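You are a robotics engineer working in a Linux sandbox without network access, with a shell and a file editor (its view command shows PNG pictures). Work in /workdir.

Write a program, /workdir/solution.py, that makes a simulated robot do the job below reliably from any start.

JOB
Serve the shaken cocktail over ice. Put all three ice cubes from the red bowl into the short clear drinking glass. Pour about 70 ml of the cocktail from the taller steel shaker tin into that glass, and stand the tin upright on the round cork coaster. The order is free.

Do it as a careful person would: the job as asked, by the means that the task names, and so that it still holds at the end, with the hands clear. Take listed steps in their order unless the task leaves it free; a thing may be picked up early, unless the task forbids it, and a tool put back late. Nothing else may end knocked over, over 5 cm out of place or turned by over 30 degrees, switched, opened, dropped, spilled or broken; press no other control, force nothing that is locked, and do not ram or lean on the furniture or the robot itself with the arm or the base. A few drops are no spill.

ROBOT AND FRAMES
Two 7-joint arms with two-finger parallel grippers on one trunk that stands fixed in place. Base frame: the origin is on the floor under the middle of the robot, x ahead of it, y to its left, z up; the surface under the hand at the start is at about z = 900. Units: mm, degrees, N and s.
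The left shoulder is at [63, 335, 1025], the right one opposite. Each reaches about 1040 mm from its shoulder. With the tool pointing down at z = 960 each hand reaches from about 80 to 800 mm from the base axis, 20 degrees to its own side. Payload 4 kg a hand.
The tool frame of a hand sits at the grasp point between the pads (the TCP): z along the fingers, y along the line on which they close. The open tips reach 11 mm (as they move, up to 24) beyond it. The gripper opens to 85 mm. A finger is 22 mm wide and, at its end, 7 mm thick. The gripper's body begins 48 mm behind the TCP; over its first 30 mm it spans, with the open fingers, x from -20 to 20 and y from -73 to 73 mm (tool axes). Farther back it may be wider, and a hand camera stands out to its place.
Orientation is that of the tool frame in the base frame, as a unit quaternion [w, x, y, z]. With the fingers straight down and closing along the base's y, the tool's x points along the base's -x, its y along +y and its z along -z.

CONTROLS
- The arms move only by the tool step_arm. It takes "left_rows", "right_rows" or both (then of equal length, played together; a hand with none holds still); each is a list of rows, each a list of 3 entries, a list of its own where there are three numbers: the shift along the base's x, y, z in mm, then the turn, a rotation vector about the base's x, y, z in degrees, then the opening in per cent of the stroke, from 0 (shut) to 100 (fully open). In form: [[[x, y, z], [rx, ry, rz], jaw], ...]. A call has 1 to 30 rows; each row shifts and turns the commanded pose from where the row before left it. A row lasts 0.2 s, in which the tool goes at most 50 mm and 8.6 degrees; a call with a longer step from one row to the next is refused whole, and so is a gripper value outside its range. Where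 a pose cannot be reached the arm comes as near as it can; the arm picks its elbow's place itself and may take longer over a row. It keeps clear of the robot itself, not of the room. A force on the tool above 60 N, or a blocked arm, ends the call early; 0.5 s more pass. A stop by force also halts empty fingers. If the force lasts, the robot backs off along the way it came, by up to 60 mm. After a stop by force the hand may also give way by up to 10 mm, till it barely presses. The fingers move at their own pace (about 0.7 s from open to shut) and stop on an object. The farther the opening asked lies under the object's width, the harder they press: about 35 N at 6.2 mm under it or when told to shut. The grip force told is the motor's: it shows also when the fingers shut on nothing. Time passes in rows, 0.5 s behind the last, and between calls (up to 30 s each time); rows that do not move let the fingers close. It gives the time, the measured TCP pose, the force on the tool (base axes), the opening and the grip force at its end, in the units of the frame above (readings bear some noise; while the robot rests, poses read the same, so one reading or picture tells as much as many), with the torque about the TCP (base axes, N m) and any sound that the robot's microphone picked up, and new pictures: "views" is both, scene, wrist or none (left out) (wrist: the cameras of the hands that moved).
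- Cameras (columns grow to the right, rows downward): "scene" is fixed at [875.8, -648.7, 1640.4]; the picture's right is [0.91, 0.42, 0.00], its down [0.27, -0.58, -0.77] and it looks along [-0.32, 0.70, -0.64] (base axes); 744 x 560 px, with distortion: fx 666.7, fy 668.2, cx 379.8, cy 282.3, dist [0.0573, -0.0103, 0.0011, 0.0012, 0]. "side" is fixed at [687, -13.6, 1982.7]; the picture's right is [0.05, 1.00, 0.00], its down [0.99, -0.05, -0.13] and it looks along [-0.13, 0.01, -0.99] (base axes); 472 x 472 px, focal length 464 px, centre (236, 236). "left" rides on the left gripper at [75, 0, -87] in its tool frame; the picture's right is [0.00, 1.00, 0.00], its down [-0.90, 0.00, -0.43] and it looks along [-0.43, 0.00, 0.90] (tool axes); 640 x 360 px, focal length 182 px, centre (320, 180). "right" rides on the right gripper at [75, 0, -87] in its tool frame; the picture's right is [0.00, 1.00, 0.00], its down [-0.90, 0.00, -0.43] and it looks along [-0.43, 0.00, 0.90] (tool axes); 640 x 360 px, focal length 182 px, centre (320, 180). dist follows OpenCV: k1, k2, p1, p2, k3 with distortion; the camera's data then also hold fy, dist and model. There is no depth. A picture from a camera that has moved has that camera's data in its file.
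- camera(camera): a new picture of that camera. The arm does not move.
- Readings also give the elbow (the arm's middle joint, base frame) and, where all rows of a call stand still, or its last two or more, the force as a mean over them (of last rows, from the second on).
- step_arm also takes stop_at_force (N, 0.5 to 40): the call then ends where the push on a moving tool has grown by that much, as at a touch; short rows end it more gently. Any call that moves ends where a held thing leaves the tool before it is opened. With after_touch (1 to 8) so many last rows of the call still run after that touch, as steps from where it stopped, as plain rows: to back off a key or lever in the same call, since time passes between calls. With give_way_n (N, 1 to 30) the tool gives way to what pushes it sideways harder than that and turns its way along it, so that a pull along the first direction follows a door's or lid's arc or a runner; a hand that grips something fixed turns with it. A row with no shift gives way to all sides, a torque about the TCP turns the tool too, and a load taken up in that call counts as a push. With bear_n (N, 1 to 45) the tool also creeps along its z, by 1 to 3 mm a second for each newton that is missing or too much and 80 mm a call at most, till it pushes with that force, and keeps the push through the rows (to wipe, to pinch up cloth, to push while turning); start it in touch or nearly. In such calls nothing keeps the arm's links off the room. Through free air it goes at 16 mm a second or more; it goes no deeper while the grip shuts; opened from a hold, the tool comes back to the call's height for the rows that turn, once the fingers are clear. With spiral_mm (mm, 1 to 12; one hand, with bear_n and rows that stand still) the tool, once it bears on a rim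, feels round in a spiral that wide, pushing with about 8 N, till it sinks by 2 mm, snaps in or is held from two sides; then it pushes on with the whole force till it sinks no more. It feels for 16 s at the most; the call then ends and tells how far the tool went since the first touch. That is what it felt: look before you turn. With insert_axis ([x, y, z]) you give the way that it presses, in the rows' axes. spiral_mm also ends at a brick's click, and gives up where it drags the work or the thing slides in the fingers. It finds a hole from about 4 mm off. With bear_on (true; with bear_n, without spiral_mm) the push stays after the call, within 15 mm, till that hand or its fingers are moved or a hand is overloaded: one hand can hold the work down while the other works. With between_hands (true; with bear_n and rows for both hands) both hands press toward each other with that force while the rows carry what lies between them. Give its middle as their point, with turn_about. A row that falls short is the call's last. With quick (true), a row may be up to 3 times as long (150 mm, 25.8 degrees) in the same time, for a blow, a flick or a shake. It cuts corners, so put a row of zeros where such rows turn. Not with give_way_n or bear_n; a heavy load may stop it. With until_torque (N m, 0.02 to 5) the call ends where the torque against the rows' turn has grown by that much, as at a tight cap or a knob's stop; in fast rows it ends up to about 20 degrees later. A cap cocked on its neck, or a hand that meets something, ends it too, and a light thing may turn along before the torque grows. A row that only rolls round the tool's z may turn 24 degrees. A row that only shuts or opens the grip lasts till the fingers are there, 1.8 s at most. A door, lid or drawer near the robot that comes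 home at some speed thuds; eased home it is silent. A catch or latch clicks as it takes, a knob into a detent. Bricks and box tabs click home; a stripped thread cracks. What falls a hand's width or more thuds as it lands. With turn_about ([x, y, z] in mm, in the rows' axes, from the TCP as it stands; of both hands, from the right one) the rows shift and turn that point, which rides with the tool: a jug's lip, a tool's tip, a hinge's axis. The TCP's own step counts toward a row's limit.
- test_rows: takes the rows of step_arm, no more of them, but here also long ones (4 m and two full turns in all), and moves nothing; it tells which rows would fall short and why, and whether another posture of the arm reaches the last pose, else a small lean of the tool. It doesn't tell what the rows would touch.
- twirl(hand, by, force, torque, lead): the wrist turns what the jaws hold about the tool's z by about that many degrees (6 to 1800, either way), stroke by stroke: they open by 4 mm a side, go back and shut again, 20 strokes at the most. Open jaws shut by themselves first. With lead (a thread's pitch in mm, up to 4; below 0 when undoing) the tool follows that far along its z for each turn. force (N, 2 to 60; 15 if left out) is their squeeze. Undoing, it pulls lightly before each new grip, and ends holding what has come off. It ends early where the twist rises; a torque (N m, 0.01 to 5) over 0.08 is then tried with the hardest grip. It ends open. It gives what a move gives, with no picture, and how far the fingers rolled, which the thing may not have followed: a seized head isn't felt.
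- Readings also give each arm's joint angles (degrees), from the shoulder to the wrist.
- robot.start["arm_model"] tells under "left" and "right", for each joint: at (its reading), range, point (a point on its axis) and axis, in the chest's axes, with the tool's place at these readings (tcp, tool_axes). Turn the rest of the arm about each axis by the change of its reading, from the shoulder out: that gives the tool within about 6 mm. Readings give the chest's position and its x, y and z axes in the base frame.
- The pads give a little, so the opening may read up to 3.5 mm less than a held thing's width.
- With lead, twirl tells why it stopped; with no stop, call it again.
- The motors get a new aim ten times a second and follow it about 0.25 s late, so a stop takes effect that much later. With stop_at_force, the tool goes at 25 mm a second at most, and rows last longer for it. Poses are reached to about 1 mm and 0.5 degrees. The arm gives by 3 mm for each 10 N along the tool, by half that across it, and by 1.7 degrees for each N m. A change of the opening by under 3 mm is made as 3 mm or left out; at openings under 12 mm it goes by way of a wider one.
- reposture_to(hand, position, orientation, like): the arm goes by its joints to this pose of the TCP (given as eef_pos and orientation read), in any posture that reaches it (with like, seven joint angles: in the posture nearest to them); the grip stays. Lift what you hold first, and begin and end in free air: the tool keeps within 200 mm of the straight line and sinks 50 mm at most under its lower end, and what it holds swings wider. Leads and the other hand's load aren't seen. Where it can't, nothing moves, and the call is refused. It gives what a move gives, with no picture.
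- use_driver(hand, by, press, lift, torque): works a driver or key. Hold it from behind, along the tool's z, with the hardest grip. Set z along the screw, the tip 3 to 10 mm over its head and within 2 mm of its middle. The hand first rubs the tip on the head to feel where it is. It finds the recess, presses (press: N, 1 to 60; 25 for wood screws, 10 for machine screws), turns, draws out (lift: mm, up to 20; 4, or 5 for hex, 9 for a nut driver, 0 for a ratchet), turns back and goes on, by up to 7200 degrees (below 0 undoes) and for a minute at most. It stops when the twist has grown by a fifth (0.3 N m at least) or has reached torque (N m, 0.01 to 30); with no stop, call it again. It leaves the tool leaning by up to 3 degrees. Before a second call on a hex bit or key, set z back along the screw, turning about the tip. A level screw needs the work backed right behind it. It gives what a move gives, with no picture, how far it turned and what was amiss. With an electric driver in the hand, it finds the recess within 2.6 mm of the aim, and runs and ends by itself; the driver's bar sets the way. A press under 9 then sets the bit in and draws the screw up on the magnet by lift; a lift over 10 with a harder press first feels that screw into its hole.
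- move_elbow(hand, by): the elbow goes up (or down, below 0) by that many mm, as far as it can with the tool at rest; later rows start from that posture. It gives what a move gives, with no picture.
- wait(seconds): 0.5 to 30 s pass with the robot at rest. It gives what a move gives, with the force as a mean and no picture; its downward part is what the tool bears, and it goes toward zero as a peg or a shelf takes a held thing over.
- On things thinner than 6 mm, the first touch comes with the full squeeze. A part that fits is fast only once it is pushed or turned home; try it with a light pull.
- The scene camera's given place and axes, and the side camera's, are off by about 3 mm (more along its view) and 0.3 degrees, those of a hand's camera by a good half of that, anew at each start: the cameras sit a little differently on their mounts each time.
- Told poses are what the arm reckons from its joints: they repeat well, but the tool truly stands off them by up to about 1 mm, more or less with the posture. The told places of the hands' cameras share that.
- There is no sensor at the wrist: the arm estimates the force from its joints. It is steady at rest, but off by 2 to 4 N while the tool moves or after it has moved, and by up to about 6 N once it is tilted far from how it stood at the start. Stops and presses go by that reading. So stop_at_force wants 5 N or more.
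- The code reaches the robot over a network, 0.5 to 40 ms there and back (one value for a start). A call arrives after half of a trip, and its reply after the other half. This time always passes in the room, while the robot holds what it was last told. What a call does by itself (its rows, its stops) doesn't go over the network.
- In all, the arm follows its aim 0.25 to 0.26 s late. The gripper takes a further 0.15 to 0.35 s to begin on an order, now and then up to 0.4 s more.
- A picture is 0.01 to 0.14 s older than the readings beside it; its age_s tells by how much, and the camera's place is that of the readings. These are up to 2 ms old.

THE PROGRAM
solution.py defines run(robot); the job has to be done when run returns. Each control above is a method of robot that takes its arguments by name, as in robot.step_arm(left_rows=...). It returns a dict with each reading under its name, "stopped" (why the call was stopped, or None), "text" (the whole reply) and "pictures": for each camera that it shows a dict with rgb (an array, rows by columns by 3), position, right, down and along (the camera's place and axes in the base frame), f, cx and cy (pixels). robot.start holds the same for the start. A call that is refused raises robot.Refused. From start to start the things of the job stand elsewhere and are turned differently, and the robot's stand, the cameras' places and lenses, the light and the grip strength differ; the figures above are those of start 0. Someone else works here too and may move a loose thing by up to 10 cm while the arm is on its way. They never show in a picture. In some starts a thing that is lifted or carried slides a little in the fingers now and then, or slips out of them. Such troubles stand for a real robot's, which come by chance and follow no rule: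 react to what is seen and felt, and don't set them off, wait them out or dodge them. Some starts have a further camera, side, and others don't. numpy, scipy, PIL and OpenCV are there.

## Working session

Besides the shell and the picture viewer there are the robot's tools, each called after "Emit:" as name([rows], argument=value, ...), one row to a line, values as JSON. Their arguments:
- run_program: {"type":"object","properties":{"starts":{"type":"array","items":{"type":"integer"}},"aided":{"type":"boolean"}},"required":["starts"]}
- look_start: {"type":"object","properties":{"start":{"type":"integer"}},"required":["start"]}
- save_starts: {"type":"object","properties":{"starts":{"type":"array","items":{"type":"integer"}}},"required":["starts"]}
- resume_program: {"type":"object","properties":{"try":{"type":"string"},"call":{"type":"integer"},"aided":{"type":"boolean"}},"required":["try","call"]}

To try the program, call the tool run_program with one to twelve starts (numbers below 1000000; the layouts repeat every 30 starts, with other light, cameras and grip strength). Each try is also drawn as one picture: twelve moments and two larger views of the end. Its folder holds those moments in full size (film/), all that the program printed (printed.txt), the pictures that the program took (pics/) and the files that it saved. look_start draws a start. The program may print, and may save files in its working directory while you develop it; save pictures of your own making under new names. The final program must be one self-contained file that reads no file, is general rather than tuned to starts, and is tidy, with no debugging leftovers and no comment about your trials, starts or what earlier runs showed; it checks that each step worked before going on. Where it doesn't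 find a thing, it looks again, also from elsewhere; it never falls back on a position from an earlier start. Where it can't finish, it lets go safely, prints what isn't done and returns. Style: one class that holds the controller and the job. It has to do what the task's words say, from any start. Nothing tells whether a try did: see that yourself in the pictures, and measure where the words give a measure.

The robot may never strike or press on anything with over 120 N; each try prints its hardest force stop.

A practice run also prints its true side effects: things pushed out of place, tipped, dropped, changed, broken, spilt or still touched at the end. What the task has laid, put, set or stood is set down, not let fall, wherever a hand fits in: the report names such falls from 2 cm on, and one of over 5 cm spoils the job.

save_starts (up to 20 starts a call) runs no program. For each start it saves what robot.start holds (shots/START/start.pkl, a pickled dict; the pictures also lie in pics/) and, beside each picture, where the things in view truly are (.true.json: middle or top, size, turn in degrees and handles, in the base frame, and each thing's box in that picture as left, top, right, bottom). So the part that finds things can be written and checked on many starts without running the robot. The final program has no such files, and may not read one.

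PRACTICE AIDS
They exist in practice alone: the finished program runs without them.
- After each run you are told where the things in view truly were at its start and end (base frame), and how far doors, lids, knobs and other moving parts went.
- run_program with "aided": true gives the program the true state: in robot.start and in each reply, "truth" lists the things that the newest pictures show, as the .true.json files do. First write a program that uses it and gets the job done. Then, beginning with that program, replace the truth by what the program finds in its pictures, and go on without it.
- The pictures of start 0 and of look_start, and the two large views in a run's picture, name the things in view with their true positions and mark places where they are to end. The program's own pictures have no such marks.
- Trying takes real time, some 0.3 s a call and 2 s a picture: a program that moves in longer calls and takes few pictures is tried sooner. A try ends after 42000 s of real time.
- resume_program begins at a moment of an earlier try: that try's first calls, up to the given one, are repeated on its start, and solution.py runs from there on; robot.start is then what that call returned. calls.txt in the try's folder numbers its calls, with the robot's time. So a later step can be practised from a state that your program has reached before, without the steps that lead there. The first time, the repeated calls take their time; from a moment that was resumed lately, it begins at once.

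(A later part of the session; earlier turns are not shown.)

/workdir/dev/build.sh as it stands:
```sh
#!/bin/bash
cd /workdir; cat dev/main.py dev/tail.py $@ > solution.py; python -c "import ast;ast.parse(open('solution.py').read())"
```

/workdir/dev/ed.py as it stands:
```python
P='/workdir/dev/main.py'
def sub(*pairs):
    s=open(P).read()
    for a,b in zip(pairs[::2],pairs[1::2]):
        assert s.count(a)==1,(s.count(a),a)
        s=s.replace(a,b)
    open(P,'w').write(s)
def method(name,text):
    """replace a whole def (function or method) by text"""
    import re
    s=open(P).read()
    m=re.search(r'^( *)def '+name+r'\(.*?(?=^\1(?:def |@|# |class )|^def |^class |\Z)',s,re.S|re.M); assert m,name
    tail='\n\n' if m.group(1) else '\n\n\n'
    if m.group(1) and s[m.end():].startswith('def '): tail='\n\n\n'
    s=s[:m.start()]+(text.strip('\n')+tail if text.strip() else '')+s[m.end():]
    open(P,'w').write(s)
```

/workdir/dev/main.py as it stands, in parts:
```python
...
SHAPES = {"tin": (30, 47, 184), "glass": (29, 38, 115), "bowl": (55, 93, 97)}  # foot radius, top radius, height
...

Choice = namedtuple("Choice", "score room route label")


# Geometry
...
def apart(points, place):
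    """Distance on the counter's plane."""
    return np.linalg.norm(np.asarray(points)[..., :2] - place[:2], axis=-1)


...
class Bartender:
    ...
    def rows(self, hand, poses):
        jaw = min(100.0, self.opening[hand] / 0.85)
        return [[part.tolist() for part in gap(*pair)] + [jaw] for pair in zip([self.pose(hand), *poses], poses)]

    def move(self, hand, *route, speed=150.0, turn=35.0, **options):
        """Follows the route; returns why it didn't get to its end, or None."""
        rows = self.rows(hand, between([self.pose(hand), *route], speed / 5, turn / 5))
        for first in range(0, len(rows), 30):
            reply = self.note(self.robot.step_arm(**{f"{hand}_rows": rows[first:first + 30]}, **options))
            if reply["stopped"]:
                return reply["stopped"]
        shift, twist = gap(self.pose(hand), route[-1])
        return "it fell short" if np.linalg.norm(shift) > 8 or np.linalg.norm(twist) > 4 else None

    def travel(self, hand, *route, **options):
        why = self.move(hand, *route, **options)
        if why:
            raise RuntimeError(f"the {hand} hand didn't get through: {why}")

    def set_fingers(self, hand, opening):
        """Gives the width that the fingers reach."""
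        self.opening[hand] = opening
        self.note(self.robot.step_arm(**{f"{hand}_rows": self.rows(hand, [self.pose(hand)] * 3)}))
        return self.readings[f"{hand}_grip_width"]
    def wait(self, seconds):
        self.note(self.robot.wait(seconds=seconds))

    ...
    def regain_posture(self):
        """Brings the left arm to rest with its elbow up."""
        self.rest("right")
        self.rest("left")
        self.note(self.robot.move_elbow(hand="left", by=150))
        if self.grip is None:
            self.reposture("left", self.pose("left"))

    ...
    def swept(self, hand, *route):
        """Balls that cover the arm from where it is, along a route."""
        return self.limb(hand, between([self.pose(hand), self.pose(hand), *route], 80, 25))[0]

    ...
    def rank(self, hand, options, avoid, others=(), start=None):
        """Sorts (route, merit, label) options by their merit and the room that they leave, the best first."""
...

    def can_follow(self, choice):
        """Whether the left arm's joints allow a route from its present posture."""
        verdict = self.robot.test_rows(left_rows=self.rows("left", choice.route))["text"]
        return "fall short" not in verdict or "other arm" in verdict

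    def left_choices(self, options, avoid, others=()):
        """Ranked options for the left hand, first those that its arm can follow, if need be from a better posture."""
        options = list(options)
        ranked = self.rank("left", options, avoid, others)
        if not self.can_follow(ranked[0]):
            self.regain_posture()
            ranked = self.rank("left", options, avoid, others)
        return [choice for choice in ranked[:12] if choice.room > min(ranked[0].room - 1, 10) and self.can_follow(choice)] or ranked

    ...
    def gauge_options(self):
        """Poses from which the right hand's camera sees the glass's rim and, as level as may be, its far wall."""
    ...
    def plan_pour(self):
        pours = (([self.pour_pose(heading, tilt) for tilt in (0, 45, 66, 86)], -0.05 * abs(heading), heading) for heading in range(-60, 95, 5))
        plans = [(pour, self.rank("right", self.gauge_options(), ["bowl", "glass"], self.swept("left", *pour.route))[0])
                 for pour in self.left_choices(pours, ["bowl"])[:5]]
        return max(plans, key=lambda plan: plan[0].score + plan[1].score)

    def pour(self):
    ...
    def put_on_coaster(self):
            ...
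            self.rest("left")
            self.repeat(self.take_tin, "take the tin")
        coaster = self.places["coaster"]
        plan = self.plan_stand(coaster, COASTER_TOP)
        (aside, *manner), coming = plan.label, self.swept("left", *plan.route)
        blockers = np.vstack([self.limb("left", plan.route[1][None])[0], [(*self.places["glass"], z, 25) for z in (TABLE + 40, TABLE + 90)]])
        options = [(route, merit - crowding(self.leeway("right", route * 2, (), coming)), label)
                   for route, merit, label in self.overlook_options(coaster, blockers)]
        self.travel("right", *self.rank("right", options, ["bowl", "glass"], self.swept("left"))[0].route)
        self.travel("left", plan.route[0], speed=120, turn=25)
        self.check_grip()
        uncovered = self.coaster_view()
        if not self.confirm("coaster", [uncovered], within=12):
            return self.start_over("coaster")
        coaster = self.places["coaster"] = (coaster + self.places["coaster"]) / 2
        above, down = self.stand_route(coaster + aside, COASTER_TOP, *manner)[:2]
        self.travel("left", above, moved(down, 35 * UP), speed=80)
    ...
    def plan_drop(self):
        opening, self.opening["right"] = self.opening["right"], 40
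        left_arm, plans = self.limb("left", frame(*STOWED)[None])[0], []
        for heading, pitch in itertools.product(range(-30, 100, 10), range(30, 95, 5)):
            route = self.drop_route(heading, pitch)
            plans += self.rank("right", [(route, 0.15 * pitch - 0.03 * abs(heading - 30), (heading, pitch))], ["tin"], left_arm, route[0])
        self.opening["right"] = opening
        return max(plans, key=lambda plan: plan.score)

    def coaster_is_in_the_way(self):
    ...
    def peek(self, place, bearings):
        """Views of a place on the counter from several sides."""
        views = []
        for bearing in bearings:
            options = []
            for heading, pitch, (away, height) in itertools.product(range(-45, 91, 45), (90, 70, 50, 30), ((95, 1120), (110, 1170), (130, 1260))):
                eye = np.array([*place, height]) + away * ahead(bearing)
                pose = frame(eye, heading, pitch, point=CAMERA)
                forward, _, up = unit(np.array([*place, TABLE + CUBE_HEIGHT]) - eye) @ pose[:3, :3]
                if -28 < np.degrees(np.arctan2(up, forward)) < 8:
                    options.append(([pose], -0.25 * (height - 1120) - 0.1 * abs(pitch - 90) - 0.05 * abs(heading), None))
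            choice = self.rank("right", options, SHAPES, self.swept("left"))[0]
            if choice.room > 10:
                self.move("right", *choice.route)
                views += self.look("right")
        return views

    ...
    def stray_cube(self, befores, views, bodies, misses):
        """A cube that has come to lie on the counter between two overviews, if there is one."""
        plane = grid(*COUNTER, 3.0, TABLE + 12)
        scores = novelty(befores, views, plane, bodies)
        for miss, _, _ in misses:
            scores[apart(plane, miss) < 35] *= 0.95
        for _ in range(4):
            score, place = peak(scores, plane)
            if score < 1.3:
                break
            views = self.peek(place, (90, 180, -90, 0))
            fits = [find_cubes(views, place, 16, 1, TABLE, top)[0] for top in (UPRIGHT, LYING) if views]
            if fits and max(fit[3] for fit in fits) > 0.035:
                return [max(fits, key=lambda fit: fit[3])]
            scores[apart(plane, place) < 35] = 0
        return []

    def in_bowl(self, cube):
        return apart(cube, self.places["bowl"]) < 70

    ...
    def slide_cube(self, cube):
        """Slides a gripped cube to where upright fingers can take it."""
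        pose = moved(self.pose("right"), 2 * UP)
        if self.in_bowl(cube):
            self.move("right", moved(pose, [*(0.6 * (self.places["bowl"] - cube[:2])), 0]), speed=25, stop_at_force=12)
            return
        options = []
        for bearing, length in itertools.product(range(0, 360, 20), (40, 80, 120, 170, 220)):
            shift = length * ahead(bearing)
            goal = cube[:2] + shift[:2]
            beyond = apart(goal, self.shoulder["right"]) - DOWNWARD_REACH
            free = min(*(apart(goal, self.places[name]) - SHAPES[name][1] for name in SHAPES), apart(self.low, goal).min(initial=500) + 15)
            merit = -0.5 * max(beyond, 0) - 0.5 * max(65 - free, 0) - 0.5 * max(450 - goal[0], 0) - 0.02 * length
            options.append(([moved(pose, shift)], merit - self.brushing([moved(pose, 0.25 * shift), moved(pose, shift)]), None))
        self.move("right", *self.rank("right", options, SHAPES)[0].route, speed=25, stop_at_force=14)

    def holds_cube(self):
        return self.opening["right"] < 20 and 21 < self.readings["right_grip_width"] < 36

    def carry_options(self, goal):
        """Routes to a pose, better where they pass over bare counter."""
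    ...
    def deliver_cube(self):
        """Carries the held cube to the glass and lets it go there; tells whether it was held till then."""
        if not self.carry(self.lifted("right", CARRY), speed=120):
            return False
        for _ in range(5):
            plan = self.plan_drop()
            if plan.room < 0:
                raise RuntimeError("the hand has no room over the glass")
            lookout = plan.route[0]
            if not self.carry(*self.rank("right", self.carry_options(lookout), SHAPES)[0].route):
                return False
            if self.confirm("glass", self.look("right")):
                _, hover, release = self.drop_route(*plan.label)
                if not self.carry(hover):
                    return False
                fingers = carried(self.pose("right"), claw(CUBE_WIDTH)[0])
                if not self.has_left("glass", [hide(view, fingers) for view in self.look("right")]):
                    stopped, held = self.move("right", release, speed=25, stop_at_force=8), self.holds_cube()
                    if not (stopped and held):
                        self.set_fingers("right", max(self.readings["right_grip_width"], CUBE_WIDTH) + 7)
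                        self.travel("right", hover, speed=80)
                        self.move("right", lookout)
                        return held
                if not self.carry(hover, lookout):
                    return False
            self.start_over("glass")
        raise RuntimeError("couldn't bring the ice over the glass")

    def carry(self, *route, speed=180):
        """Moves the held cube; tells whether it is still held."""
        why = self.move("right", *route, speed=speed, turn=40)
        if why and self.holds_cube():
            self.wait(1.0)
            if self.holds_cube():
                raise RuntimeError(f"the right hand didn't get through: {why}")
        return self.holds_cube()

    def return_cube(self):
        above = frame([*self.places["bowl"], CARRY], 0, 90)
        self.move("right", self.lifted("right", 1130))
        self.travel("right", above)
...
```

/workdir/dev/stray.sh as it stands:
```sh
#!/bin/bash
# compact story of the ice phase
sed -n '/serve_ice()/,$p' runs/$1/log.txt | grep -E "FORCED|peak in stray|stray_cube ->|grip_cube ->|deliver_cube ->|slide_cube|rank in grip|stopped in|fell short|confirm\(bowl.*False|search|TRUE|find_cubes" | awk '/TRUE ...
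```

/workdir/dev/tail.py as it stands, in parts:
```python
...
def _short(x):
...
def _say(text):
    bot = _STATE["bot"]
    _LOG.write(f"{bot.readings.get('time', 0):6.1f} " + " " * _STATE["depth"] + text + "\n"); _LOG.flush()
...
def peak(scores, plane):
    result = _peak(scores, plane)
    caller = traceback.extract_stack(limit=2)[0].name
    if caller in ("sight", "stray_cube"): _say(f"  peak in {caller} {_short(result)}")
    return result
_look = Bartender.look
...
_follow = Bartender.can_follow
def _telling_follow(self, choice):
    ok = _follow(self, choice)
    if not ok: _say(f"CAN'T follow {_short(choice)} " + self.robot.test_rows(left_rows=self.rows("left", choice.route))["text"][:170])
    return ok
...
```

```bash
cd /workdir; sed -n '/serve_ice()/,$p' runs/038_start74/log.txt | grep -v "peak in\|look #\|TRUE" | cut -c1-250 | head -90
```

```text
 153.3 serve_ice()
 155.5  move(left,<420,400,1360.0 h20 p40.0 r0.0>) -> None at <421,399,1359.8 h19 p40.2 r-0.2> F[-0.4, -1.3, -1.1] w85.3 j[35, -21, 13, 84, -144, -76, 143] 
 155.5  overview()
 156.2   move(right,<671,-6,1130.1 h75 p40.1 r-0.1>) -> None at <671,-6,1130.0 h75 p40.1 r-0.1> F[-1.5, -2.0, -1.8] w85.3 j[19, 36, 20, 61, -61, 73, 83] 
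 159.1   move(right,<450,-200,1220.0 h25 p45.0 r0.0>) -> None at <450,-200,1220.7 h25 p45.1 r-0.0> F[-3.7, -0.9, 3.0] w85.3 j[25, -17, 9, 104, -5, 47, 11] 
 160.2   set_fingers(right,85) -> 85.30 at <450,-200,1220.4 h25 p45.2 r0.0> F[-4.1, -1.0, 3.0] w85.3 j[25, -16, 9, 104, -5, 48, 11] 
 161.4   reposture(right,<450,-200,1220.0 h25 p45.0 r0.0>) -> None
 161.4  overview -> [view,view,view,view]
 161.4  cubes_in_bowl()
 161.4   rank in peek Choice(-5.7,room 25,None)
 163.9   move(right,<453,-103,1033.0 h-0 p90.0 r0.0>) -> None at <453,-103,1033.0 h-0 p89.8 r-0.2> F[-0.2, -0.3, 0.7] w85.3 j[20, 21, -13, 83, 5, 76, -34] 
 163.9   rank in peek Choice(-10.2,room 25,None)
 167.1   move(right,<433,-273,1033.0 h90 p90.0 r0.0>) -> None at <433,-273,1034.0 h90 p89.9 r0.2> F[-0.9, 1.4, -0.7] w85.3 j[-11, 12, -24, 96, 5, 72, 76] 
 167.1   rank in peek Choice(-5.7,room 25,None)
 170.3   move(right,<453,-293,1033.0 h-0 p90.0 r0.0>) -> None at <453,-292,1032.0 h0 p90.2 r0.3> F[-0.6, 0.5, 1.1] w85.3 j[-2, 13, -9, 93, 2, 73, -7] 
 170.3   confirm(bowl,[view,view,view]) -> True {'tin': '[750.46, 292.31]', 'glass': '[712.0, 145.0]', 'bowl': '[526.0, -198.0]', 'coaster': '[751.0, 293.0]'}
 170.3   find_cubes([view,view,view],[526.0, -198.0],46,3,904.00) -> [[497.0, -200.0, 90.0, 0.31],[524.0, -200.0, 0.0, 0.29],[556.0, -197.0, 0.0, 0.24]]
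 170.3  cubes_in_bowl -> [[497.0, -200.0, 90.0, 0.31],[524.0, -200.0, 0.0, 0.29],[556.0, -197.0, 0.0, 0.24]]
 170.3  grip_cube([[497.0, -200.0, 90.0, 0.31],[524.0, -200.0, 0.0, 0.29],[556.0, -197.0, 0.0, 0.24]],[])
 170.3   rank in grip_cube Choice(5.7,room 130,[[556.0, -197.0, 0.0, 0.24],0.00,90,44])
 173.3   move(right,<556,-197,1050.0 h-0 p90.0 r0.0>) -> None at <556,-197,1050.4 h-0 p89.7 r-0.2> F[-0.6, -0.3, 0.0] w43.9 j[9, 28, -10, 67, 5, 83, -19] 
 173.3   has_left(bowl,[view]) -> False {'tin': '[750.46, 292.31]', 'glass': '[712.0, 145.0]', 'bowl': '[526.0, -198.0]', 'coaster': '[751.0, 293.0]'}
 176.0   move(right,<556,-197,959.0 h-0 p90.0 r0.0>,speed=80) -> None at <556,-197,959.6 h-0 p90.3 r-0.0> F[0.5, -0.8, 1.0] w43.9 j[7, 32, -11, 79, 6, 69, -20] 
 178.1   move(right,<556,-197,959.0 h-0 p90.0 r0.0>,<556,-197,927.0 h-0 p90.0 r0.0>,speed=25,stop_at_force=14) -> None at <556,-196,927.7 h-0 p89.8 r0.3> F[0.5, -1.0, 1.4] w44.5 j[7, 34, -11, 82, 6, 63, -20] 
 179.6   set_fingers(right,36) -> 36.00 at <556,-196,926.8 h-0 p89.9 r0.3> F[0.5, 0.4, 0.1] w36.0 j[7, 34, -11, 82, 6, 63, -20] 
 180.3   move(right,<556,-197,924.0 h-0 p90.0 r0.0>,speed=25) -> None at <556,-197,926.6 h-0 p89.9 r-0.2> F[0.7, 1.0, 4.2] w36.4 j[8, 34, -11, 82, 7, 64, -20] 
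 181.9   set_fingers(right,18) -> 32.00 at <557,-197,927.3 h0 p89.8 r-0.0> F[0.8, 0.2, 5.2] w32.0 j[8, 34, -11, 82, 7, 63, -20] 
 181.9  grip_cube -> True
 181.9  deliver_cube()
 183.6   move(right,<557,-197,1050.0 h0 p89.8 r-0.0>,speed=120,turn=40) -> None at <556,-198,1046.6 h0 p90.0 r-0.2> F[-0.7, -1.1, -1.0] w32.0 j[8, 29, -11, 68, 5, 83, -18] 
 183.6   plan_drop() -> Choice(7.3,room 53,[30,55])
 183.6   rank in deliver_cube Choice(-19.2,room 33,None)
 185.5   FORCED DROP at <504,-56,1060.2 h12 p75.4 r1.8>
 187.0   set_fingers(right,18) -> 17.70 at <504,-56,1060.1 h12 p75.5 r1.9> F[-2.1, 0.0, 0.5] w17.7 j[22, 20, -16, 82, 10, 64, -28] 
 187.0  deliver_cube -> False
 187.0  overview()
 188.3   move(right,<504,-56,1130.0 h12 p75.5 r1.9>) -> None at <504,-56,1130.0 h12 p75.3 r2.0> F[-2.0, -0.4, -1.1] w17.7 j[23, 19, -16, 70, 9, 77, -26] 
 190.1   move(right,<450,-200,1220.0 h25 p45.0 r0.0>) -> None at <450,-200,1220.2 h25 p45.1 r0.0> F[-2.8, -0.1, 0.0] w17.7 j[10, -16, 0, 104, -13, 48, 19] 
 192.2   set_fingers(right,85) -> 85.30 at <450,-200,1220.0 h25 p45.1 r0.0> F[-4.5, -0.7, -0.4] w85.3 j[10, -16, 0, 104, -13, 48, 19] 
 193.2   reposture(right,<450,-200,1220.0 h25 p45.0 r0.0>) -> None
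 193.2  overview -> [view,view,view,view]
 193.2  glass_change([view,view,view,view],[view,view,view,view],[712.0, 145.0]) -> 1.09
 193.2  cubes_in_bowl()
 193.2   rank in peek Choice(-5.7,room 25,None)
 195.6   move(right,<451,-103,1033.0 h-0 p90.0 r0.0>) -> None at <451,-102,1032.8 h0 p90.1 r-0.2> F[-0.8, 0.5, 1.8] w85.3 j[19, 21, -15, 82, 6, 76, -35] 
 195.6   rank in peek Choice(-10.2,room 25,None)
 198.8   move(right,<431,-273,1033.0 h90 p90.0 r0.0>) -> None at <431,-274,1033.2 h90 p89.5 r-0.0> F[0.7, 0.1, -0.5] w85.3 j[-13, 12, -26, 96, 5, 72, 75] 
 198.8   rank in peek Choice(-5.7,room 25,None)
 202.0   move(right,<451,-293,1033.0 h-0 p90.0 r0.0>) -> None at <451,-293,1033.5 h-0 p90.2 r0.5> F[0.6, 0.2, -0.4] w85.3 j[-4, 13, -11, 94, 2, 73, -7] 
 202.0   confirm(bowl,[view,view,view]) -> True {'tin': '[750.46, 292.31]', 'glass': '[712.0, 145.0]', 'bowl': '[526.0, -198.0]', 'coaster': '[751.0, 293.0]'}
 202.0   find_cubes([view,view,view],[526.0, -198.0],46,3,904.00) -> [[493.0, -197.0, 90.0, 0.25],[523.0, -181.0, 22.5, 0.21],[527.0, -213.0, 150.0, 0.16]]
 202.0  cubes_in_bowl -> [[493.0, -197.0, 90.0, 0.25],[523.0, -181.0, 22.5, 0.21],[527.0, -213.0, 150.0, 0.16]]
 202.0  grip_cube([[493.0, -197.0, 90.0, 0.25],[523.0, -181.0, 22.5, 0.21],[527.0, -213.0, 150.0, 0.16]],[[[556.0, -197.0, 0.0, 0.24],0.00)
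 202.0   rank in grip_cube Choice(-16.0,room 161,[[493.0, -197.0, 90.0, 0.25],0.00,90,44])
 204.6   move(right,<489,-197,1050.0 h-0 p90.0 r0.0>) -> None at <489,-197,1049.8 h-0 p90.2 r-0.3> F[1.3, -0.6, -1.2] w43.9 j[7, 20, -14, 81, 5, 79, -21] 
 204.6   has_left(bowl,[view]) -> False {'tin': '[750.46, 292.31]', 'glass': '[712.0, 145.0]', 'bowl': '[526.0, -198.0]', 'coaster': '[751.0, 293.0]'}
 206.4   move(right,<489,-197,959.0 h-0 p90.0 r0.0>,speed=80) -> None at <489,-197,958.5 h-0 p89.9 r-0.1> F[0.7, 0.0, 0.0] w43.9 j[8, 24, -13, 92, 6, 63, -22] 
 208.5   move(right,<489,-197,959.0 h-0 p90.0 r0.0>,<489,-197,927.0 h-0 p90.0 r0.0>,speed=25,stop_at_force=14) -> None at <490,-197,932.4 h0 p89.7 r0.3> F[2.9, 0.0, 10.6] w44.5 j[7, 26, -13, 95, 6, 58, -22] 
 210.7   set_fingers(right,36) -> 33.30 at <491,-196,931.4 h0 p89.7 r0.6> F[3.3, 0.7, 7.5] w33.3 j[7, 26, -13, 95, 6, 58, -22] 
 212.3   move(right,<489,-197,924.0 h-0 p90.0 r0.0>,speed=25) -> None at <492,-198,928.7 h-0 p89.5 r-0.3> F[4.4, -0.3, 16.1] w34.0 j[8, 26, -12, 95, 7, 58, -23] 
 213.8   set_fingers(right,18) -> 31.60 at <492,-196,929.4 h-0 p89.7 r-0.2> F[3.1, 0.7, 17.3] w31.6 j[8, 26, -12, 95, 6, 58, -23] 
 213.8  grip_cube -> True
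 213.8  deliver_cube()
 216.3   move(right,<492,-196,1050.0 h-0 p89.7 r-0.2>,speed=120,turn=40) -> it fell short at <487,-198,1039.6 h-0 p90.2 r-0.3> F[-1.7, 0.2, -1.4] w31.6 j[8, 20, -13, 83, 4, 77, -21] 
 217.8 let_go()
 217.8  return_cube()
 219.1   move(right,<487,-198,1130.0 h-0 p90.2 r-0.3>) -> None at <487,-198,1130.5 h-0 p90.2 r-0.3> F[0.5, 0.2, -1.3] w31.6 j[9, 19, -12, 68, 4, 93, -21] 
 221.0   move(right,<526,-198,1050.0 h-0 p90.0 r0.0>) -> None at <526,-198,1050.1 h0 p90.0 r-0.2> F[0.3, 1.8, -0.9] w31.6 j[8, 25, -12, 74, 5, 81, -19] 
 225.7   move(right,<526,-198,927.0 h-0 p90.0 r0.0>,speed=25,stop_at_force=8) -> stopped in row 21 (right hand): the force on the tool changed by as much as was asked; the commanded pose now lies on the row's line, as far along as  at <526,-198,957.6
 227.2   set_fingers(right,44) -> 43.90 at <526,-198,957.5 h0 p90.3 r0.2> F[1.3, -0.9, 0.1] w43.9 j[8, 28, -11, 85, 5, 66, -20] 
 227.2  return_cube -> None
 229.1  move(right,<526,-198,1130.0 h0 p90.3 r0.2>) -> None at <526,-198,1130.8 h0 p90.2 r0.2> F[-0.3, 0.2, -0.9] w43.9 j[9, 24, -11, 59, 4, 96, -18] 
 231.2  move(right,<450,-200,1220.0 h25 p45.0 r0.0>) -> None at <450,-200,1219.9 h25 p44.8 r0.1> F[-2.7, -0.5, 0.9] w43.9 j[4, -16, -4, 104, -16, 49, 22] 
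 231.9  move(left,<420,399,1359.9 h20 p40.0 r-0.0>) -> None at <420,399,1359.9 h20 p40.0 r-0.0> F[-0.7, -1.6, -1.5] w85.3 j[35, -21, 13, 84, -143, -76, 143] 
 234.2  move(left,<400,200,1260.0 h10 p40.0 r0.0>) -> None at <399,200,1258.9 h10 p39.9 r0.3> F[-1.1, 0.6, -0.9] w85.3 j[38, -15, -13, 100, -138, -71, 113] 
 234.2 let_go -> None
```

```bash
cd /workdir; dev/stray.sh 038_start16 170 | head -120
```

```text
TRUE {(629, -250, 916): (90, 0), (658, -247, 916): (90, 0), (598, -250, 917): (90, 0)}
 155.1 find_cubes -> [[597, -250, 90, 0.27],[626, -250, 0, 0.23],[654, -247, 0, 0.18]]
 155.1 rank in grip_cube Choice(1.7,room 53,[[654, -247, 0, 0.18],0.00,90,44])
 165.6 grip_cube -> True
 167.4 move(right,<659,-247,1050 h0 p89.5 r0.1>,speed=120,turn=40) -> STOP <659,-247,1047.2 h0 p89.5 r0.3> F[-0.3, 0.2, 1.9] w18.9 j[7, 43, 0, 42, 0, 94, -7] 
 167.4 deliver_cube -> False
TRUE {(617, -242, 916): (79, 0), (646, -258, 916): (-132, 180), (589, -233, 921): (78, 39)}
 183.5 find_cubes -> [[642, -260, 52.5, 0.22],[614, -242, 172.5, 0.18],[591, -235, 82.5, 0.16]]
 183.5 rank in grip_cube Choice(4.9,room 68,[[642, -260, 52.5, 0.22],-37.50,90,44])
 194.2 grip_cube -> True
 198.1 FORCED DROP at <585,-63,1064 h-3 p72.2 r5.2>
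 199.6 deliver_cube -> False
TRUE {(626, -245, 916): (80, 0), (620, -131, 915): (-91, 95), (597, -242, 917): (80, 0)}
 215.2 find_cubes -> [[596, -242, 82.5, 0.22],[624, -245, 82.5, 0.19],[592, -267, 172.5, 0.05]]
 215.2 rank in grip_cube Choice(2.2,room 79,[[624, -245, 82.5, 0.19],-7.50,90,44])
 225.5 grip_cube -> True
 239 deliver_cube -> True
TRUE {(666, 201, 934): (87, 180), (620, -131, 915): (-91, 95), (597, -243, 917): (83, 0)}
 255.1 find_cubes -> [[596, -244, 90, 0.23],[624, -253, 82.5, 0.05]]
 255.1 rank in grip_cube Choice(5.4,room 102,[[596, -244, 90, 0.23],0.00,90,44])
 265.4 grip_cube -> True
 269.8 FORCED DROP at <584,43,1071 h23 p63.7 r1.6>
 271.5 deliver_cube -> False
TRUE {}
 287.2 find_cubes -> [[634, -259, 37.5, 0.03],[612, -241, 150, 0.02]]
 287.2 peak in stray_cube [6.47,[619, 42]]
 295 find_cubes -> [[611, 44, 172.5, 0.16]]
 295 find_cubes -> [[612, 46, 172.5, 0.09]]
 295 stray_cube -> [[611, 44, 172.5, 0.16]]
 295 rank in grip_cube Choice(6.3,room 29,[[611, 44, 172.5, 0.16],-7.50,90,56])
 306.5 grip_cube -> True
 320.5 deliver_cube -> True
TRUE {(620, -131, 915): (-91, 95), (661, 182, 944): (51, 142)}
 336.4 find_cubes -> [[635, -260, 37.5, 0.03]]
 336.4 peak in stray_cube [6.50,[628, -144]]
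 345.1 find_cubes -> [[618, -132, 0, 0.07]]
 345.1 find_cubes -> [[620, -131, 0, 0.09]]
 345.1 stray_cube -> [[620, -131, 0, 0.09]]
 345.1 rank in grip_cube Choice(-139.4,room -12,[[620, -131, 0, 0.09],90.00,90,56])
 353.8 move(right,<614,-114,968.1 h-72 p72 r0>,<619,-127,925.3 h-72 p72 r0>,speed=25,stop_at_force=14) -> STOP <616,-118,954.4 h-72 p72.3 r0.5> F[-1.3, 0.3, 3] w55.9 j[38
 356 grip_cube -> False
 375 find_cubes -> [[635, -260, 37.5, 0.03]]
 375 peak in stray_cube [6.11,[628, -144]]
 385 find_cubes -> [[618, -132, 172.5, 0.08]]
 385 find_cubes -> [[619, -131, 0, 0.1]]
 385 stray_cube -> [[619, -131, 0, 0.1]]
 385 rank in grip_cube Choice(-136,room -12,[[619, -131, 0, 0.1],90.00,90,56])
 394.3 move(right,<606,-91,955.1 h-72 p44 r0>,<616,-122,923.9 h-72 p44 r0>,speed=25,stop_at_force=14) -> STOP <607,-95,952.6 h-71 p44 r0.5> F[0.1, 1.8, 1.5] w55.9 j[54, 5
 397.3 grip_cube -> False
 417 find_cubes -> [[636, -260, 127.5, 0.03]]
 417 peak in stray_cube [5.70,[625, -144]]
 424.8 find_cubes -> [[617, -132, 0, 0.08]]
 424.8 find_cubes -> [[619, -131, 0, 0.09]]
 424.8 stray_cube -> [[619, -131, 0, 0.09]]
 424.8 rank in grip_cube Choice(-137.1,room -12,[[619, -131, 0, 0.09],90.00,90,56])
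 438.8 slide_cube([619, -131, 0, 0.09])
 438.8 rank in slide_cube Choice(-16.2,room 44,None)
 447 slide_cube -> None
 450.2 grip_cube -> False
TRUE {(536, 18, 915): (-76, 95), (661, 182, 944): (51, 142)}
 472.6 find_cubes -> [[636, -262, 37.5, 0.03]]
 472.6 peak in stray_cube [4.58,[769, -102]]
 480.7 find_cubes -> [[765, -88, 0, -0.04]]
 480.7 find_cubes -> [[763, -88, 97.5, 0.01]]
 480.7 peak in stray_cube [4.41,[541, 15]]
 488.8 find_cubes -> [[534, 18, 7.5, 0.06]]
 488.8 find_cubes -> [[534, 17, 15, 0.07]]
 488.8 stray_cube -> [[534, 17, 15, 0.07]]
 488.8 rank in grip_cube Choice(4,room 93,[[534, 17, 15, 0.07],15.00,90,56])
 500.6 grip_cube -> True
 504.6 FORCED DROP at <578,140,1080.5 h30 p54.9 r0.3>
 506.3 deliver_cube -> False
TRUE {(603, 64, 912): (88, 0), (661, 182, 944): (51, 142)}
 524.1 find_cubes -> [[635, -260, 37.5, 0.03]]
 524.1 peak in stray_cube [5.55,[604, 57]]
 532.7 find_cubes -> [[602, 63, 90, 0.12]]
 532.7 find_cubes -> [[602, 65, 90, 0.09]]
 532.7 stray_cube -> [[602, 63, 90, 0.12]]
 532.7 rank in grip_cube Choice(1.1,room 26,[[602, 63, 90, 0.12],0.00,90,56])
 545.8 grip_cube -> True
 547.8 move(right,<572,41,1050 h-0 p89.8 r0>,speed=120,turn=40) -> STOP <571,40,1046.1 h0 p90.1 r-0.2> F[-0.8, 1.2, 1] w17.7 j[35, 50, -2, 28, 1, 101, -36] 
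 547.8 deliver_cube -> False
TRUE {(570, 45, 917): (99, 45), (661, 182, 944): (51, 142)}
 564.6 find_cubes -> [[636, -262, 37.5, 0.03]]
 564.6 peak in stray_cube [6.72,[574, 42]]
 576.2 find_cubes -> [[573, 44, 97.5, 0]]
 576.2 find_cubes -> [[572, 44, 105, -0.02]]
 576.2 peak in stray_cube [4.73,[769, -102]]
 582.8 find_cubes -> [[765, -87, 0, -0.03]]
 582.8 find_cubes -> [[764, -91, 97.5, 0]]
 582.8 peak in stray_cube [4.55,[769, -54]]
 590.9 find_cubes -> [[782, -45, 37.5, -0.03]]
 590.9 find_cubes -> [[779, -42, 120, 0.04]]
 590.9 stray_cube -> [[779, -42, 120, 0.04]]
 590.9 rank in grip_cube Choice(-118.4,room 44,[[779, -42, 120, 0.04],30.00,56,56])
 598.4 move(right,<751,-58,962.5 h30 p56 r0>,<773,-46,925.2 h30 p56 r0>,speed=25,stop_at_force=14) -> STOP <763,-52,959 h30 p55.4 r-0.4> F[-3, -1.8, 9.7] w56.8 j[13, 44, 
 601.4 grip_cube -> False
 617.8 find_cubes -> [[635, -260, 37.5, 0.03]]
 617.8 peak in stray_cube [6.44,[574, 42]]
 627.8 find_cubes -> [[571, 44, 7.5, -0.02]]
 627.8 find_cubes -> [[563, 43, 97.5, -0.01]]
 627.8 peak in stray_cube [4.17,[739, -165]]
 636.9 find_cubes -> [[739, -179, 105, 0.01]]
 636.9 find_cubes -> [[742, -171, 22.5, 0.02]]
 636.9 peak in stray_cube [3.47,[775, -36]]
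 641.2 find_cubes -> [[760, -41, 45, 0.15]]
 641.2 find_cubes -> [[762, -45, 45, 0.14]]
 641.2 stray_cube -> [[760, -41, 45, 0.15]]
 641.2 rank in grip_cube Choice(-80.9,room 47,[[760, -41, 45, 0.15],45.00,72,56])
 649.6 move(right,<747,-54,968.1 h45 p72 r0>,<757,-44,925.3 h45 p72 r0>,speed=25,stop_at_force=14) -> STOP <756,-48,948.4 h45 p71 r-0.4> F[-1.2, -2.7, 5.7] w46.4 j[13, 56
 651.8 grip_cube -> False
 668.6 find_cubes -> [[635, -261, 37.5, 0.03]]
 668.6 peak in stray_cube [7.33,[574, 42]]
 678.7 find_cubes -> [[573, 44, 97.5, 0]]
 678.7 find_cubes -> [[564, 43, 97.5, -0.01]]
 678.7 peak in stray_cube [4.75,[649, -63]]
 684.3 find_cubes -> [[637, -71, 172.5, -0.02]]
 684.3 find_cubes -> [[641, -54, 165, 0]]
 684.3 peak in stray_cube [4.70,[742, -168]]
 693.6 find_cubes -> [[748, -174, 105, 0]]
```

```bash
cd /workdir; dev/stray.sh 038_start10 170 | head -90
```

```text
TRUE {(579, -250, 916): (90, 0), (608, -247, 916): (90, 0), (548, -250, 917): (90, 0)}
 159.2 find_cubes -> [[547, -249, 90, 0.3],[578, -249, 90, 0.28],[605, -247, 0, 0.23]]
 159.2 rank in grip_cube Choice(4.7,room 149,[[547, -249, 90, 0.3],0.00,90,44])
 170.4 grip_cube -> True
 173.9 FORCED DROP at <661,-220,1056.5 h10 p76.4 r2.7>
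 175.6 deliver_cube -> False
TRUE {(567, -225, 916): (75, 0), (574, -277, 916): (38, 0), (596, -245, 917): (100, 0)}
 191.4 find_cubes -> [[567, -225, 75, 0.25],[573, -277, 37.5, 0.23],[596, -245, 97.5, 0.16]]
 191.4 rank in grip_cube Choice(-24.7,room 105,[[596, -245, 97.5, 0.16],7.50,90,44])
 201.6 grip_cube -> True
 214.1 deliver_cube -> True
TRUE {(565, -224, 916): (75, 0), (572, -277, 916): (37, 0)}
 230.1 find_cubes -> [[564, -224, 75, 0.24],[572, -277, 37.5, 0.22]]
 230.1 rank in grip_cube Choice(-4.7,room 124,[[564, -224, 75, 0.24],75.00,90,68])
 241.7 grip_cube -> True
 246 FORCED DROP at <762,-150,1070 h41 p59.9 r-2.7>
 247.7 deliver_cube -> False
TRUE {(856, -187, 913): (5, 95), (573, -277, 916): (37, 0)}
 264.1 find_cubes -> [[572, -277, 37.5, 0.21],[562, -243, 82.5, 0.05]]
 264.1 rank in grip_cube Choice(-7.1,room 134,[[572, -277, 37.5, 0.21],37.50,90,68])
 274.9 grip_cube -> True
 287.4 deliver_cube -> True
TRUE {(856, -187, 913): (5, 95), (800, 5, 938): (47, 89), (822, 19, 939): (126, 99)}
 303.4 find_cubes -> [[583, -287, 0, 0.03]]
 303.4 peak in stray_cube [7.30,[856, -183]]
 308.4 find_cubes -> [[857, -187, 0, 0.05]]
 308.4 find_cubes -> [[856, -189, 0, 0.16]]
 308.4 stray_cube -> [[856, -189, 0, 0.16]]
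 308.4 rank in grip_cube Choice(-57.7,room 60,[[856, -189, 0, 0.16],0.00,56,56])
 321.1 slide_cube([856, -189, 0, 0.16])
 321.1 rank in slide_cube Choice(-39.6,room 19,None)
 331.3 slide_cube -> None
 334.6 grip_cube -> False
TRUE {(749, -378, 913): (1, 95), (800, 5, 938): (47, 89), (822, 19, 939): (126, 99)}
 352.8 find_cubes -> [[576, -249, 52.5, 0.03]]
 352.8 peak in stray_cube [4.48,[784, -12]]
 358.3 find_cubes -> [[787, -27, 150, -0.02]]
 358.3 find_cubes -> [[784, -26, 150, 0.01]]
 358.3 peak in stray_cube [3.54,[751, -381]]
 365.1 find_cubes -> [[749, -380, 0, 0.1]]
 365.1 find_cubes -> [[749, -379, 0, 0.21]]
 365.1 stray_cube -> [[749, -379, 0, 0.21]]
 365.1 rank in grip_cube Choice(-0.6,room 11,[[749, -379, 0, 0.21],0.00,90,56])
 376.7 grip_cube -> True
 381.5 FORCED DROP at <718,-42,1081 h30 p49.7 r-0.1>
 383 deliver_cube -> False
TRUE {(716, -66, 930): (-173, 16), (800, 5, 938): (47, 89), (822, 19, 939): (126, 99)}
 400.2 find_cubes -> [[561, -237, 150, 0.03]]
 400.2 peak in stray_cube [5.85,[724, -63]]
 407.4 find_cubes -> [[721, -65, 97.5, 0.03]]
 407.4 find_cubes -> [[720, -69, 7.5, 0.05]]
 407.4 stray_cube -> [[720, -69, 7.5, 0.05]]
 407.4 rank in grip_cube Choice(-173.1,room 36,[[720, -69, 7.5, 0.05],7.50,72,56])
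 415.4 move(right,<702,-71,968.1 h8 p72 r0>,<716,-70,925.3 h8 p72 r0>,speed=25,stop_at_force=14) -> STOP <713,-70,940.6 h8 p71.7 r0.4> F[1.8, 2.3, 1.4] w51.5 j[21, 46, -3
 417.7 grip_cube -> False
TRUE {(721, -72, 930): (-172, 16), (800, 5, 938): (47, 89), (822, 19, 939): (126, 99)}
 433.2 find_cubes -> [[561, -238, 150, 0.03]]
 433.2 peak in stray_cube [5.63,[730, -72]]
 441.6 find_cubes -> [[726, -71, 97.5, -0.02]]
 441.6 find_cubes -> [[723, -66, 15, 0]]
 441.6 peak in stray_cube [5.37,[781, -12]]
 445.3 find_cubes -> [[785, -27, 150, 0]]
 445.3 find_cubes -> [[783, -26, 142.5, 0.01]]
 445.3 peak in stray_cube [3.52,[727, -108]]
 451.4 find_cubes -> [[718, -100, 127.5, -0.04]]
 451.4 find_cubes -> [[719, -105, 45, -0.02]]
 451.4 peak in stray_cube [3.25,[622, -36]]
 459.9 find_cubes -> [[631, -42, 45, -0.07]]
 459.9 find_cubes -> [[627, -41, 45, -0.05]]
 459.9 stray_cube -> []
 459.9 rank in grip_cube Choice(-2,room 42,[[561, -238, 150, 0.03],-30.00,90,44])
 473.2 grip_cube -> False
 489.1 confirm(bowl,[view,view,view]) -> False bowl: '[573, -254]', 'coaster': '[779.5, 205]'}
 497.9 find_cubes -> [[557, -244, 150, 0.03]]
 497.9 peak in stray_cube [5.42,[727, -69]]
 505 find_cubes -> [[726, -71, 97.5, 0.02]]
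 505 find_cubes -> [[725, -74, 7.5, 0.02]]
 505 peak in stray_cube [5.29,[781, -12]]
 510.4 find_cubes -> [[766, -15, 37.5, -0.02]]
 510.4 find_cubes -> [[783, -26, 150, -0.01]]
 510.4 peak in stray_cube [4.25,[637, -234]]
 522.1 find_cubes -> [[652, -239, 90, -0.05]]
 522.1 find_cubes -> [[652, -239, 90, -0.02]]
 522.1 peak in stray_cube [3.79,[439, -315]]
 530.8 find_cubes -> [[424, -320, 97.5, -0.03]]
 530.8 find_cubes -> [[454, -314, 135, -0.05]]
 530.8 stray_cube -> []
 530.8 rank in grip_cube Choice(-7.8,room 137,[[557, -244, 150, 0.03],60.00,90,56])
 545.5 grip_cube -> False
 561.3 find_cubes -> [[558, -246, 150, 0.03]]
```

```bash
cd /workdir; awk '($1>=157 && $1<=168) || ($1>=536 && $1<=548)' runs/038_start16/log.txt | grep -E "move|set_fingers" | cut -c1-330; echo; grep -l "deliver_cube -> False" runs/0[2-3]*/log.txt | while read f; do n=$(grep -c "deliver_cube -> False" $f); m=$(grep -c "FORCED" $f); [ $n -gt $m ] && echo $f $n $m; done; echo total picks; cat runs/0{2[4-9],3}*/log.txt | grep -c "grip_cube -> True"
```

```text
 157.4   move(right,<658,-247,1050.0 h-0 p90.0 r0.0>) -> None at <658,-247,1050.2 h0 p90.3 r-0.2> F[-0.4, -0.1, 2.0] w44.0 j[7, 44, 0, 39, 0, 96, -7] 
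 159.3   move(right,<658,-247,959.0 h-0 p90.0 r0.0>,speed=80) -> None at <658,-247,959.1 h-0 p89.5 r0.1> F[-0.4, 0.8, 2.2] w44.0 j[7, 44, 0, 56, 0, 78, -8] 
 161.4   move(right,<658,-247,959.0 h-0 p90.0 r0.0>,<658,-247,927.0 h-0 p90.0 r0.0>,speed=25,stop_at_force=14) -> None at <658,-247,928.9 h-0 p89.8 r-0.2> F[-2.7, -0.1, 6.9] w44.0 j[7, 45, 0, 59, 0, 74, -8] 
 162.9   set_fingers(right,36) -> 36.40 at <658,-247,926.5 h-0 p90.3 r-0.2> F[-2.5, 0.0, 3.7] w36.4 j[7, 45, 0, 59, 0, 75, -8] 
 163.7   move(right,<658,-247,924.0 h-0 p90.0 r0.0>,speed=25) -> None at <658,-247,926.4 h0 p89.9 r-0.0> F[-2.7, 0.8, 5.6] w36.4 j[7, 45, 0, 59, 0, 74, -8] 
 165.6   set_fingers(right,18) -> 32.00 at <659,-247,926.9 h0 p89.5 r0.1> F[-0.3, 0.3, 3.9] w32.0 j[7, 45, 0, 60, 0, 74, -8] 
 167.4   move(right,<659,-247,1050.0 h0 p89.5 r0.1>,speed=120,turn=40) -> stopped in row 6 (right hand): the held thing left the tool; the commanded pose is now the measured one at <659,-247,1047.2 h0 p89.5 r0.3> F[-0.3, 0.2, 1.9] w18.9 j[7, 43, 0, 42, 0, 94, -7] 
 541.5   move(right,<602,63,968.0 h-0 p90.0 r0.0>,<602,63,923.0 h-0 p90.0 r0.0>,speed=25,stop_at_force=14) -> None at <602,62,922.2 h0 p90.1 r-0.2> F[-1.4, 0.2, 1.8] w55.9 j[35, 57, -2, 35, 2, 87, -36] 
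 543.1   set_fingers(right,36) -> 36.00 at <602,62,922.6 h0 p90.1 r-0.1> F[-2.3, 1.3, 2.0] w36.0 j[35, 57, -2, 35, 2, 87, -36] 
 543.8   move(right,<602,63,920.0 h-0 p90.0 r0.0>,speed=25) -> None at <602,63,922.7 h0 p90.1 r-0.1> F[-3.0, -1.1, 4.6] w36.0 j[35, 58, -2, 34, 2, 87, -36] 
 545.8   set_fingers(right,18) -> 32.00 at <603,64,923.2 h-0 p89.8 r0.0> F[-2.8, 0.1, 8.2] w32.0 j[35, 57, -2, 35, 2, 86, -36] 
 547.8   move(right,<572,41,1050.0 h-0 p89.8 r0.0>,speed=120,turn=40) -> stopped in row 6 (right hand): the held thing left the tool; the commanded pose is now the measured one at <571,40,1046.1 h0 p90.1 r-0.2> F[-0.8, 1.2, 1.0] w17.7 j[35, 50, -2, 28, 1, 101, -36] 

runs/032_start10/log.txt 4 3
runs/038_start16/log.txt 5 3
total picks
98
```

```bash
cd /workdir; grep -B3 -A1 "left the tool" runs/032_start10/log.txt | grep -v "peak\|look" | cut -c1-200 | tail -12; cat > /tmp/e.py <<'EOF'
import sys; sys.path.insert(0,'/workdir/dev')
from ed import *
sub('''Choice = namedtuple("Choice", "score room route label")
''','''Choice = namedtuple("Choice", "score room route label")
SHORT = "it fell short"
''',
'''        return "it fell short" if np''','''        return SHORT if np''')
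method('travel','''
    def travel(self, hand, *route, **options):
        """Follows a route through free air to its end."""
        why = self.move(hand, *route, **options)
        if why == SHORT:  # an arm that set out while it pressed on something ends off by as much as it gave
            why = self.move(hand, route[-1], **options)
        if why:
            raise RuntimeError(f"the {hand} hand didn't get through: {why}")
''')
method('carry','''
    def carry(self, *route, speed=180):
        """Moves the held cube; tells whether it is still held."""
        try:
            self.travel("right", *route, speed=speed, turn=40)
        except RuntimeError:
            if self.holds_cube():
                self.wait(1.0)
            if self.holds_cube():
                raise
        return self.holds_cube()
''')
method('can_follow','''
    def can_follow(self, hand, choice):
        """Whether the arm's joints allow a route from its present posture."""
        verdict = self.robot.test_rows(**{f"{hand}_rows": self.rows(hand, choice.route)})["text"]
        return "fall short" not in verdict or "other arm" in verdict

    def followable(self, hand, ranked, count=1):
        """The best of the ranked choices that have room and that the arm can follow; failing these, the best as they are."""
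        roomy = (choice for choice in ranked[:12] if choice.room > min(ranked[0].room - 1, 10))
        return list(itertools.islice((choice for choice in roomy if self.can_follow(hand, choice)), count)) or ranked[:count]

    def choose(self, hand, options, avoid, others=()):
        return self.followable(hand, self.rank(hand, options, avoid, others))[0]
''')
method('left_choices','''
    def left_choices(self, options, avoid, others=(), count=1):
        """The best options for the left hand; where its arm's posture bars the very best, they set out from a better one."""
        options = list(options)
        ranked = self.rank("left", options, avoid, others)
        if not self.can_follow("left", ranked[0]):
            self.regain_posture()
            ranked = self.rank("left", options, avoid, others)
        return self.followable("left", ranked, count)
''')
sub('''self.rank("right", self.gauge_options(), ["bowl", "glass"], self.swept("left", *pour.route))[0])''','''self.choose("right", self.gauge_options(), ["bowl", "glass"], self.swept("left", *pour.route)))''',
'''self.left_choices(pours, ["bowl"])[:5]]''','''self.left_choices(pours, ["bowl"], count=5)]''',
'''*self.rank("right", options, ["bowl", "glass"], self.swept("left"))[0].route)''','''*self.choose("right", options, ["bowl", "glass"], self.swept("left")).route)''',
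'''            choice = self.rank("right", options, SHAPES, self.swept("left"))[0]
''','''            choice = self.choose("right", options, SHAPES, self.swept("left"))
''',
'''*self.rank("right", self.carry_options(lookout), SHAPES)[0].route)''','''*self.choose("right", self.carry_options(lookout), SHAPES).route)''',
'''        return max(plans, key=lambda plan: plan.score)
''','''        return self.followable("right", sorted(plans, key=lambda plan: -plan.score))[0]
''',
'''            if fits and max(fit[3] for fit in fits) > 0.035:
''','''            lone = score > 4 and self.free_room(place) > 50  # so clear a change on bare counter is a cube, however it lies
            if fits and (lone or max(fit[3] for fit in fits) > 0.035):
''',
'''            free = min(*(apart(goal, self.places[name]) - SHAPES[name][1] for name in SHAPES), apart(self.low, goal).min(initial=500) + 15)
            merit = -0.5 * max(beyond, 0) - 0.5 * max(65 - free, 0) -''','''            merit = -0.5 * max(beyond, 0) - 0.5 * max(65 - self.free_room(goal), 0) -''',
'''    def in_bowl(self, cube):
''','''    def free_room(self, place):
        """How far a place on the counter is from the nearest thing."""
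        return min(*(apart(place, self.places[name]) - SHAPES[name][1] for name in SHAPES), apart(self.low, place).min(initial=500) + 15)

    def in_bowl(self, cube):
''')
s=open('/workdir/dev/tail.py').read()
s=s.replace('''def _telling_follow(self, choice):
    ok = _follow(self, choice)
    if not ok: _say(f"CAN'T follow {_short(choice)} " + self.robot.test_rows(left_rows=self.rows("left", choice.route))["text"][:170])''','''def _telling_follow(self, hand, choice):
    ok = _follow(self, hand, choice)
    if not ok: _say(f"CAN'T follow {_short(choice)} " + self.robot.test_rows(**{f"{hand}_rows": self.rows(hand, choice.route)})["text"][:170])''')
s=s.replace('''    caller = traceback.extract_stack(limit=2)[0].name
    if ranked and''','''    caller = traceback.extract_stack(limit=2)[0].name
    if caller == "choose": caller = traceback.extract_stack(limit=3)[0].name
    if ranked and''')
open('/workdir/dev/tail.py','w').write(s)
EOF
python /tmp/e.py; dev/build.sh; python -m pyflakes dev/main.py 2>&1 | head
```

```text
 274.7   set_fingers(right,18) -> 30.80 at <548,-257,928.4 h-0 p89.8 r0.0> F[0.4, -1.2, 11.7] w30.8 
 274.7  grip_cube -> True
 274.7  deliver_cube()
 275.7   move(right,<548,-257,1050.0 h-0 p89.8 r0.0>,speed=120,turn=40) -> stopped in row 3 (right hand): the held thing left the tool; the commanded pose is now the measured one at <547,-258,979.4 h-
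 275.7  deliver_cube -> False
python3.13: No module named pyflakes
```

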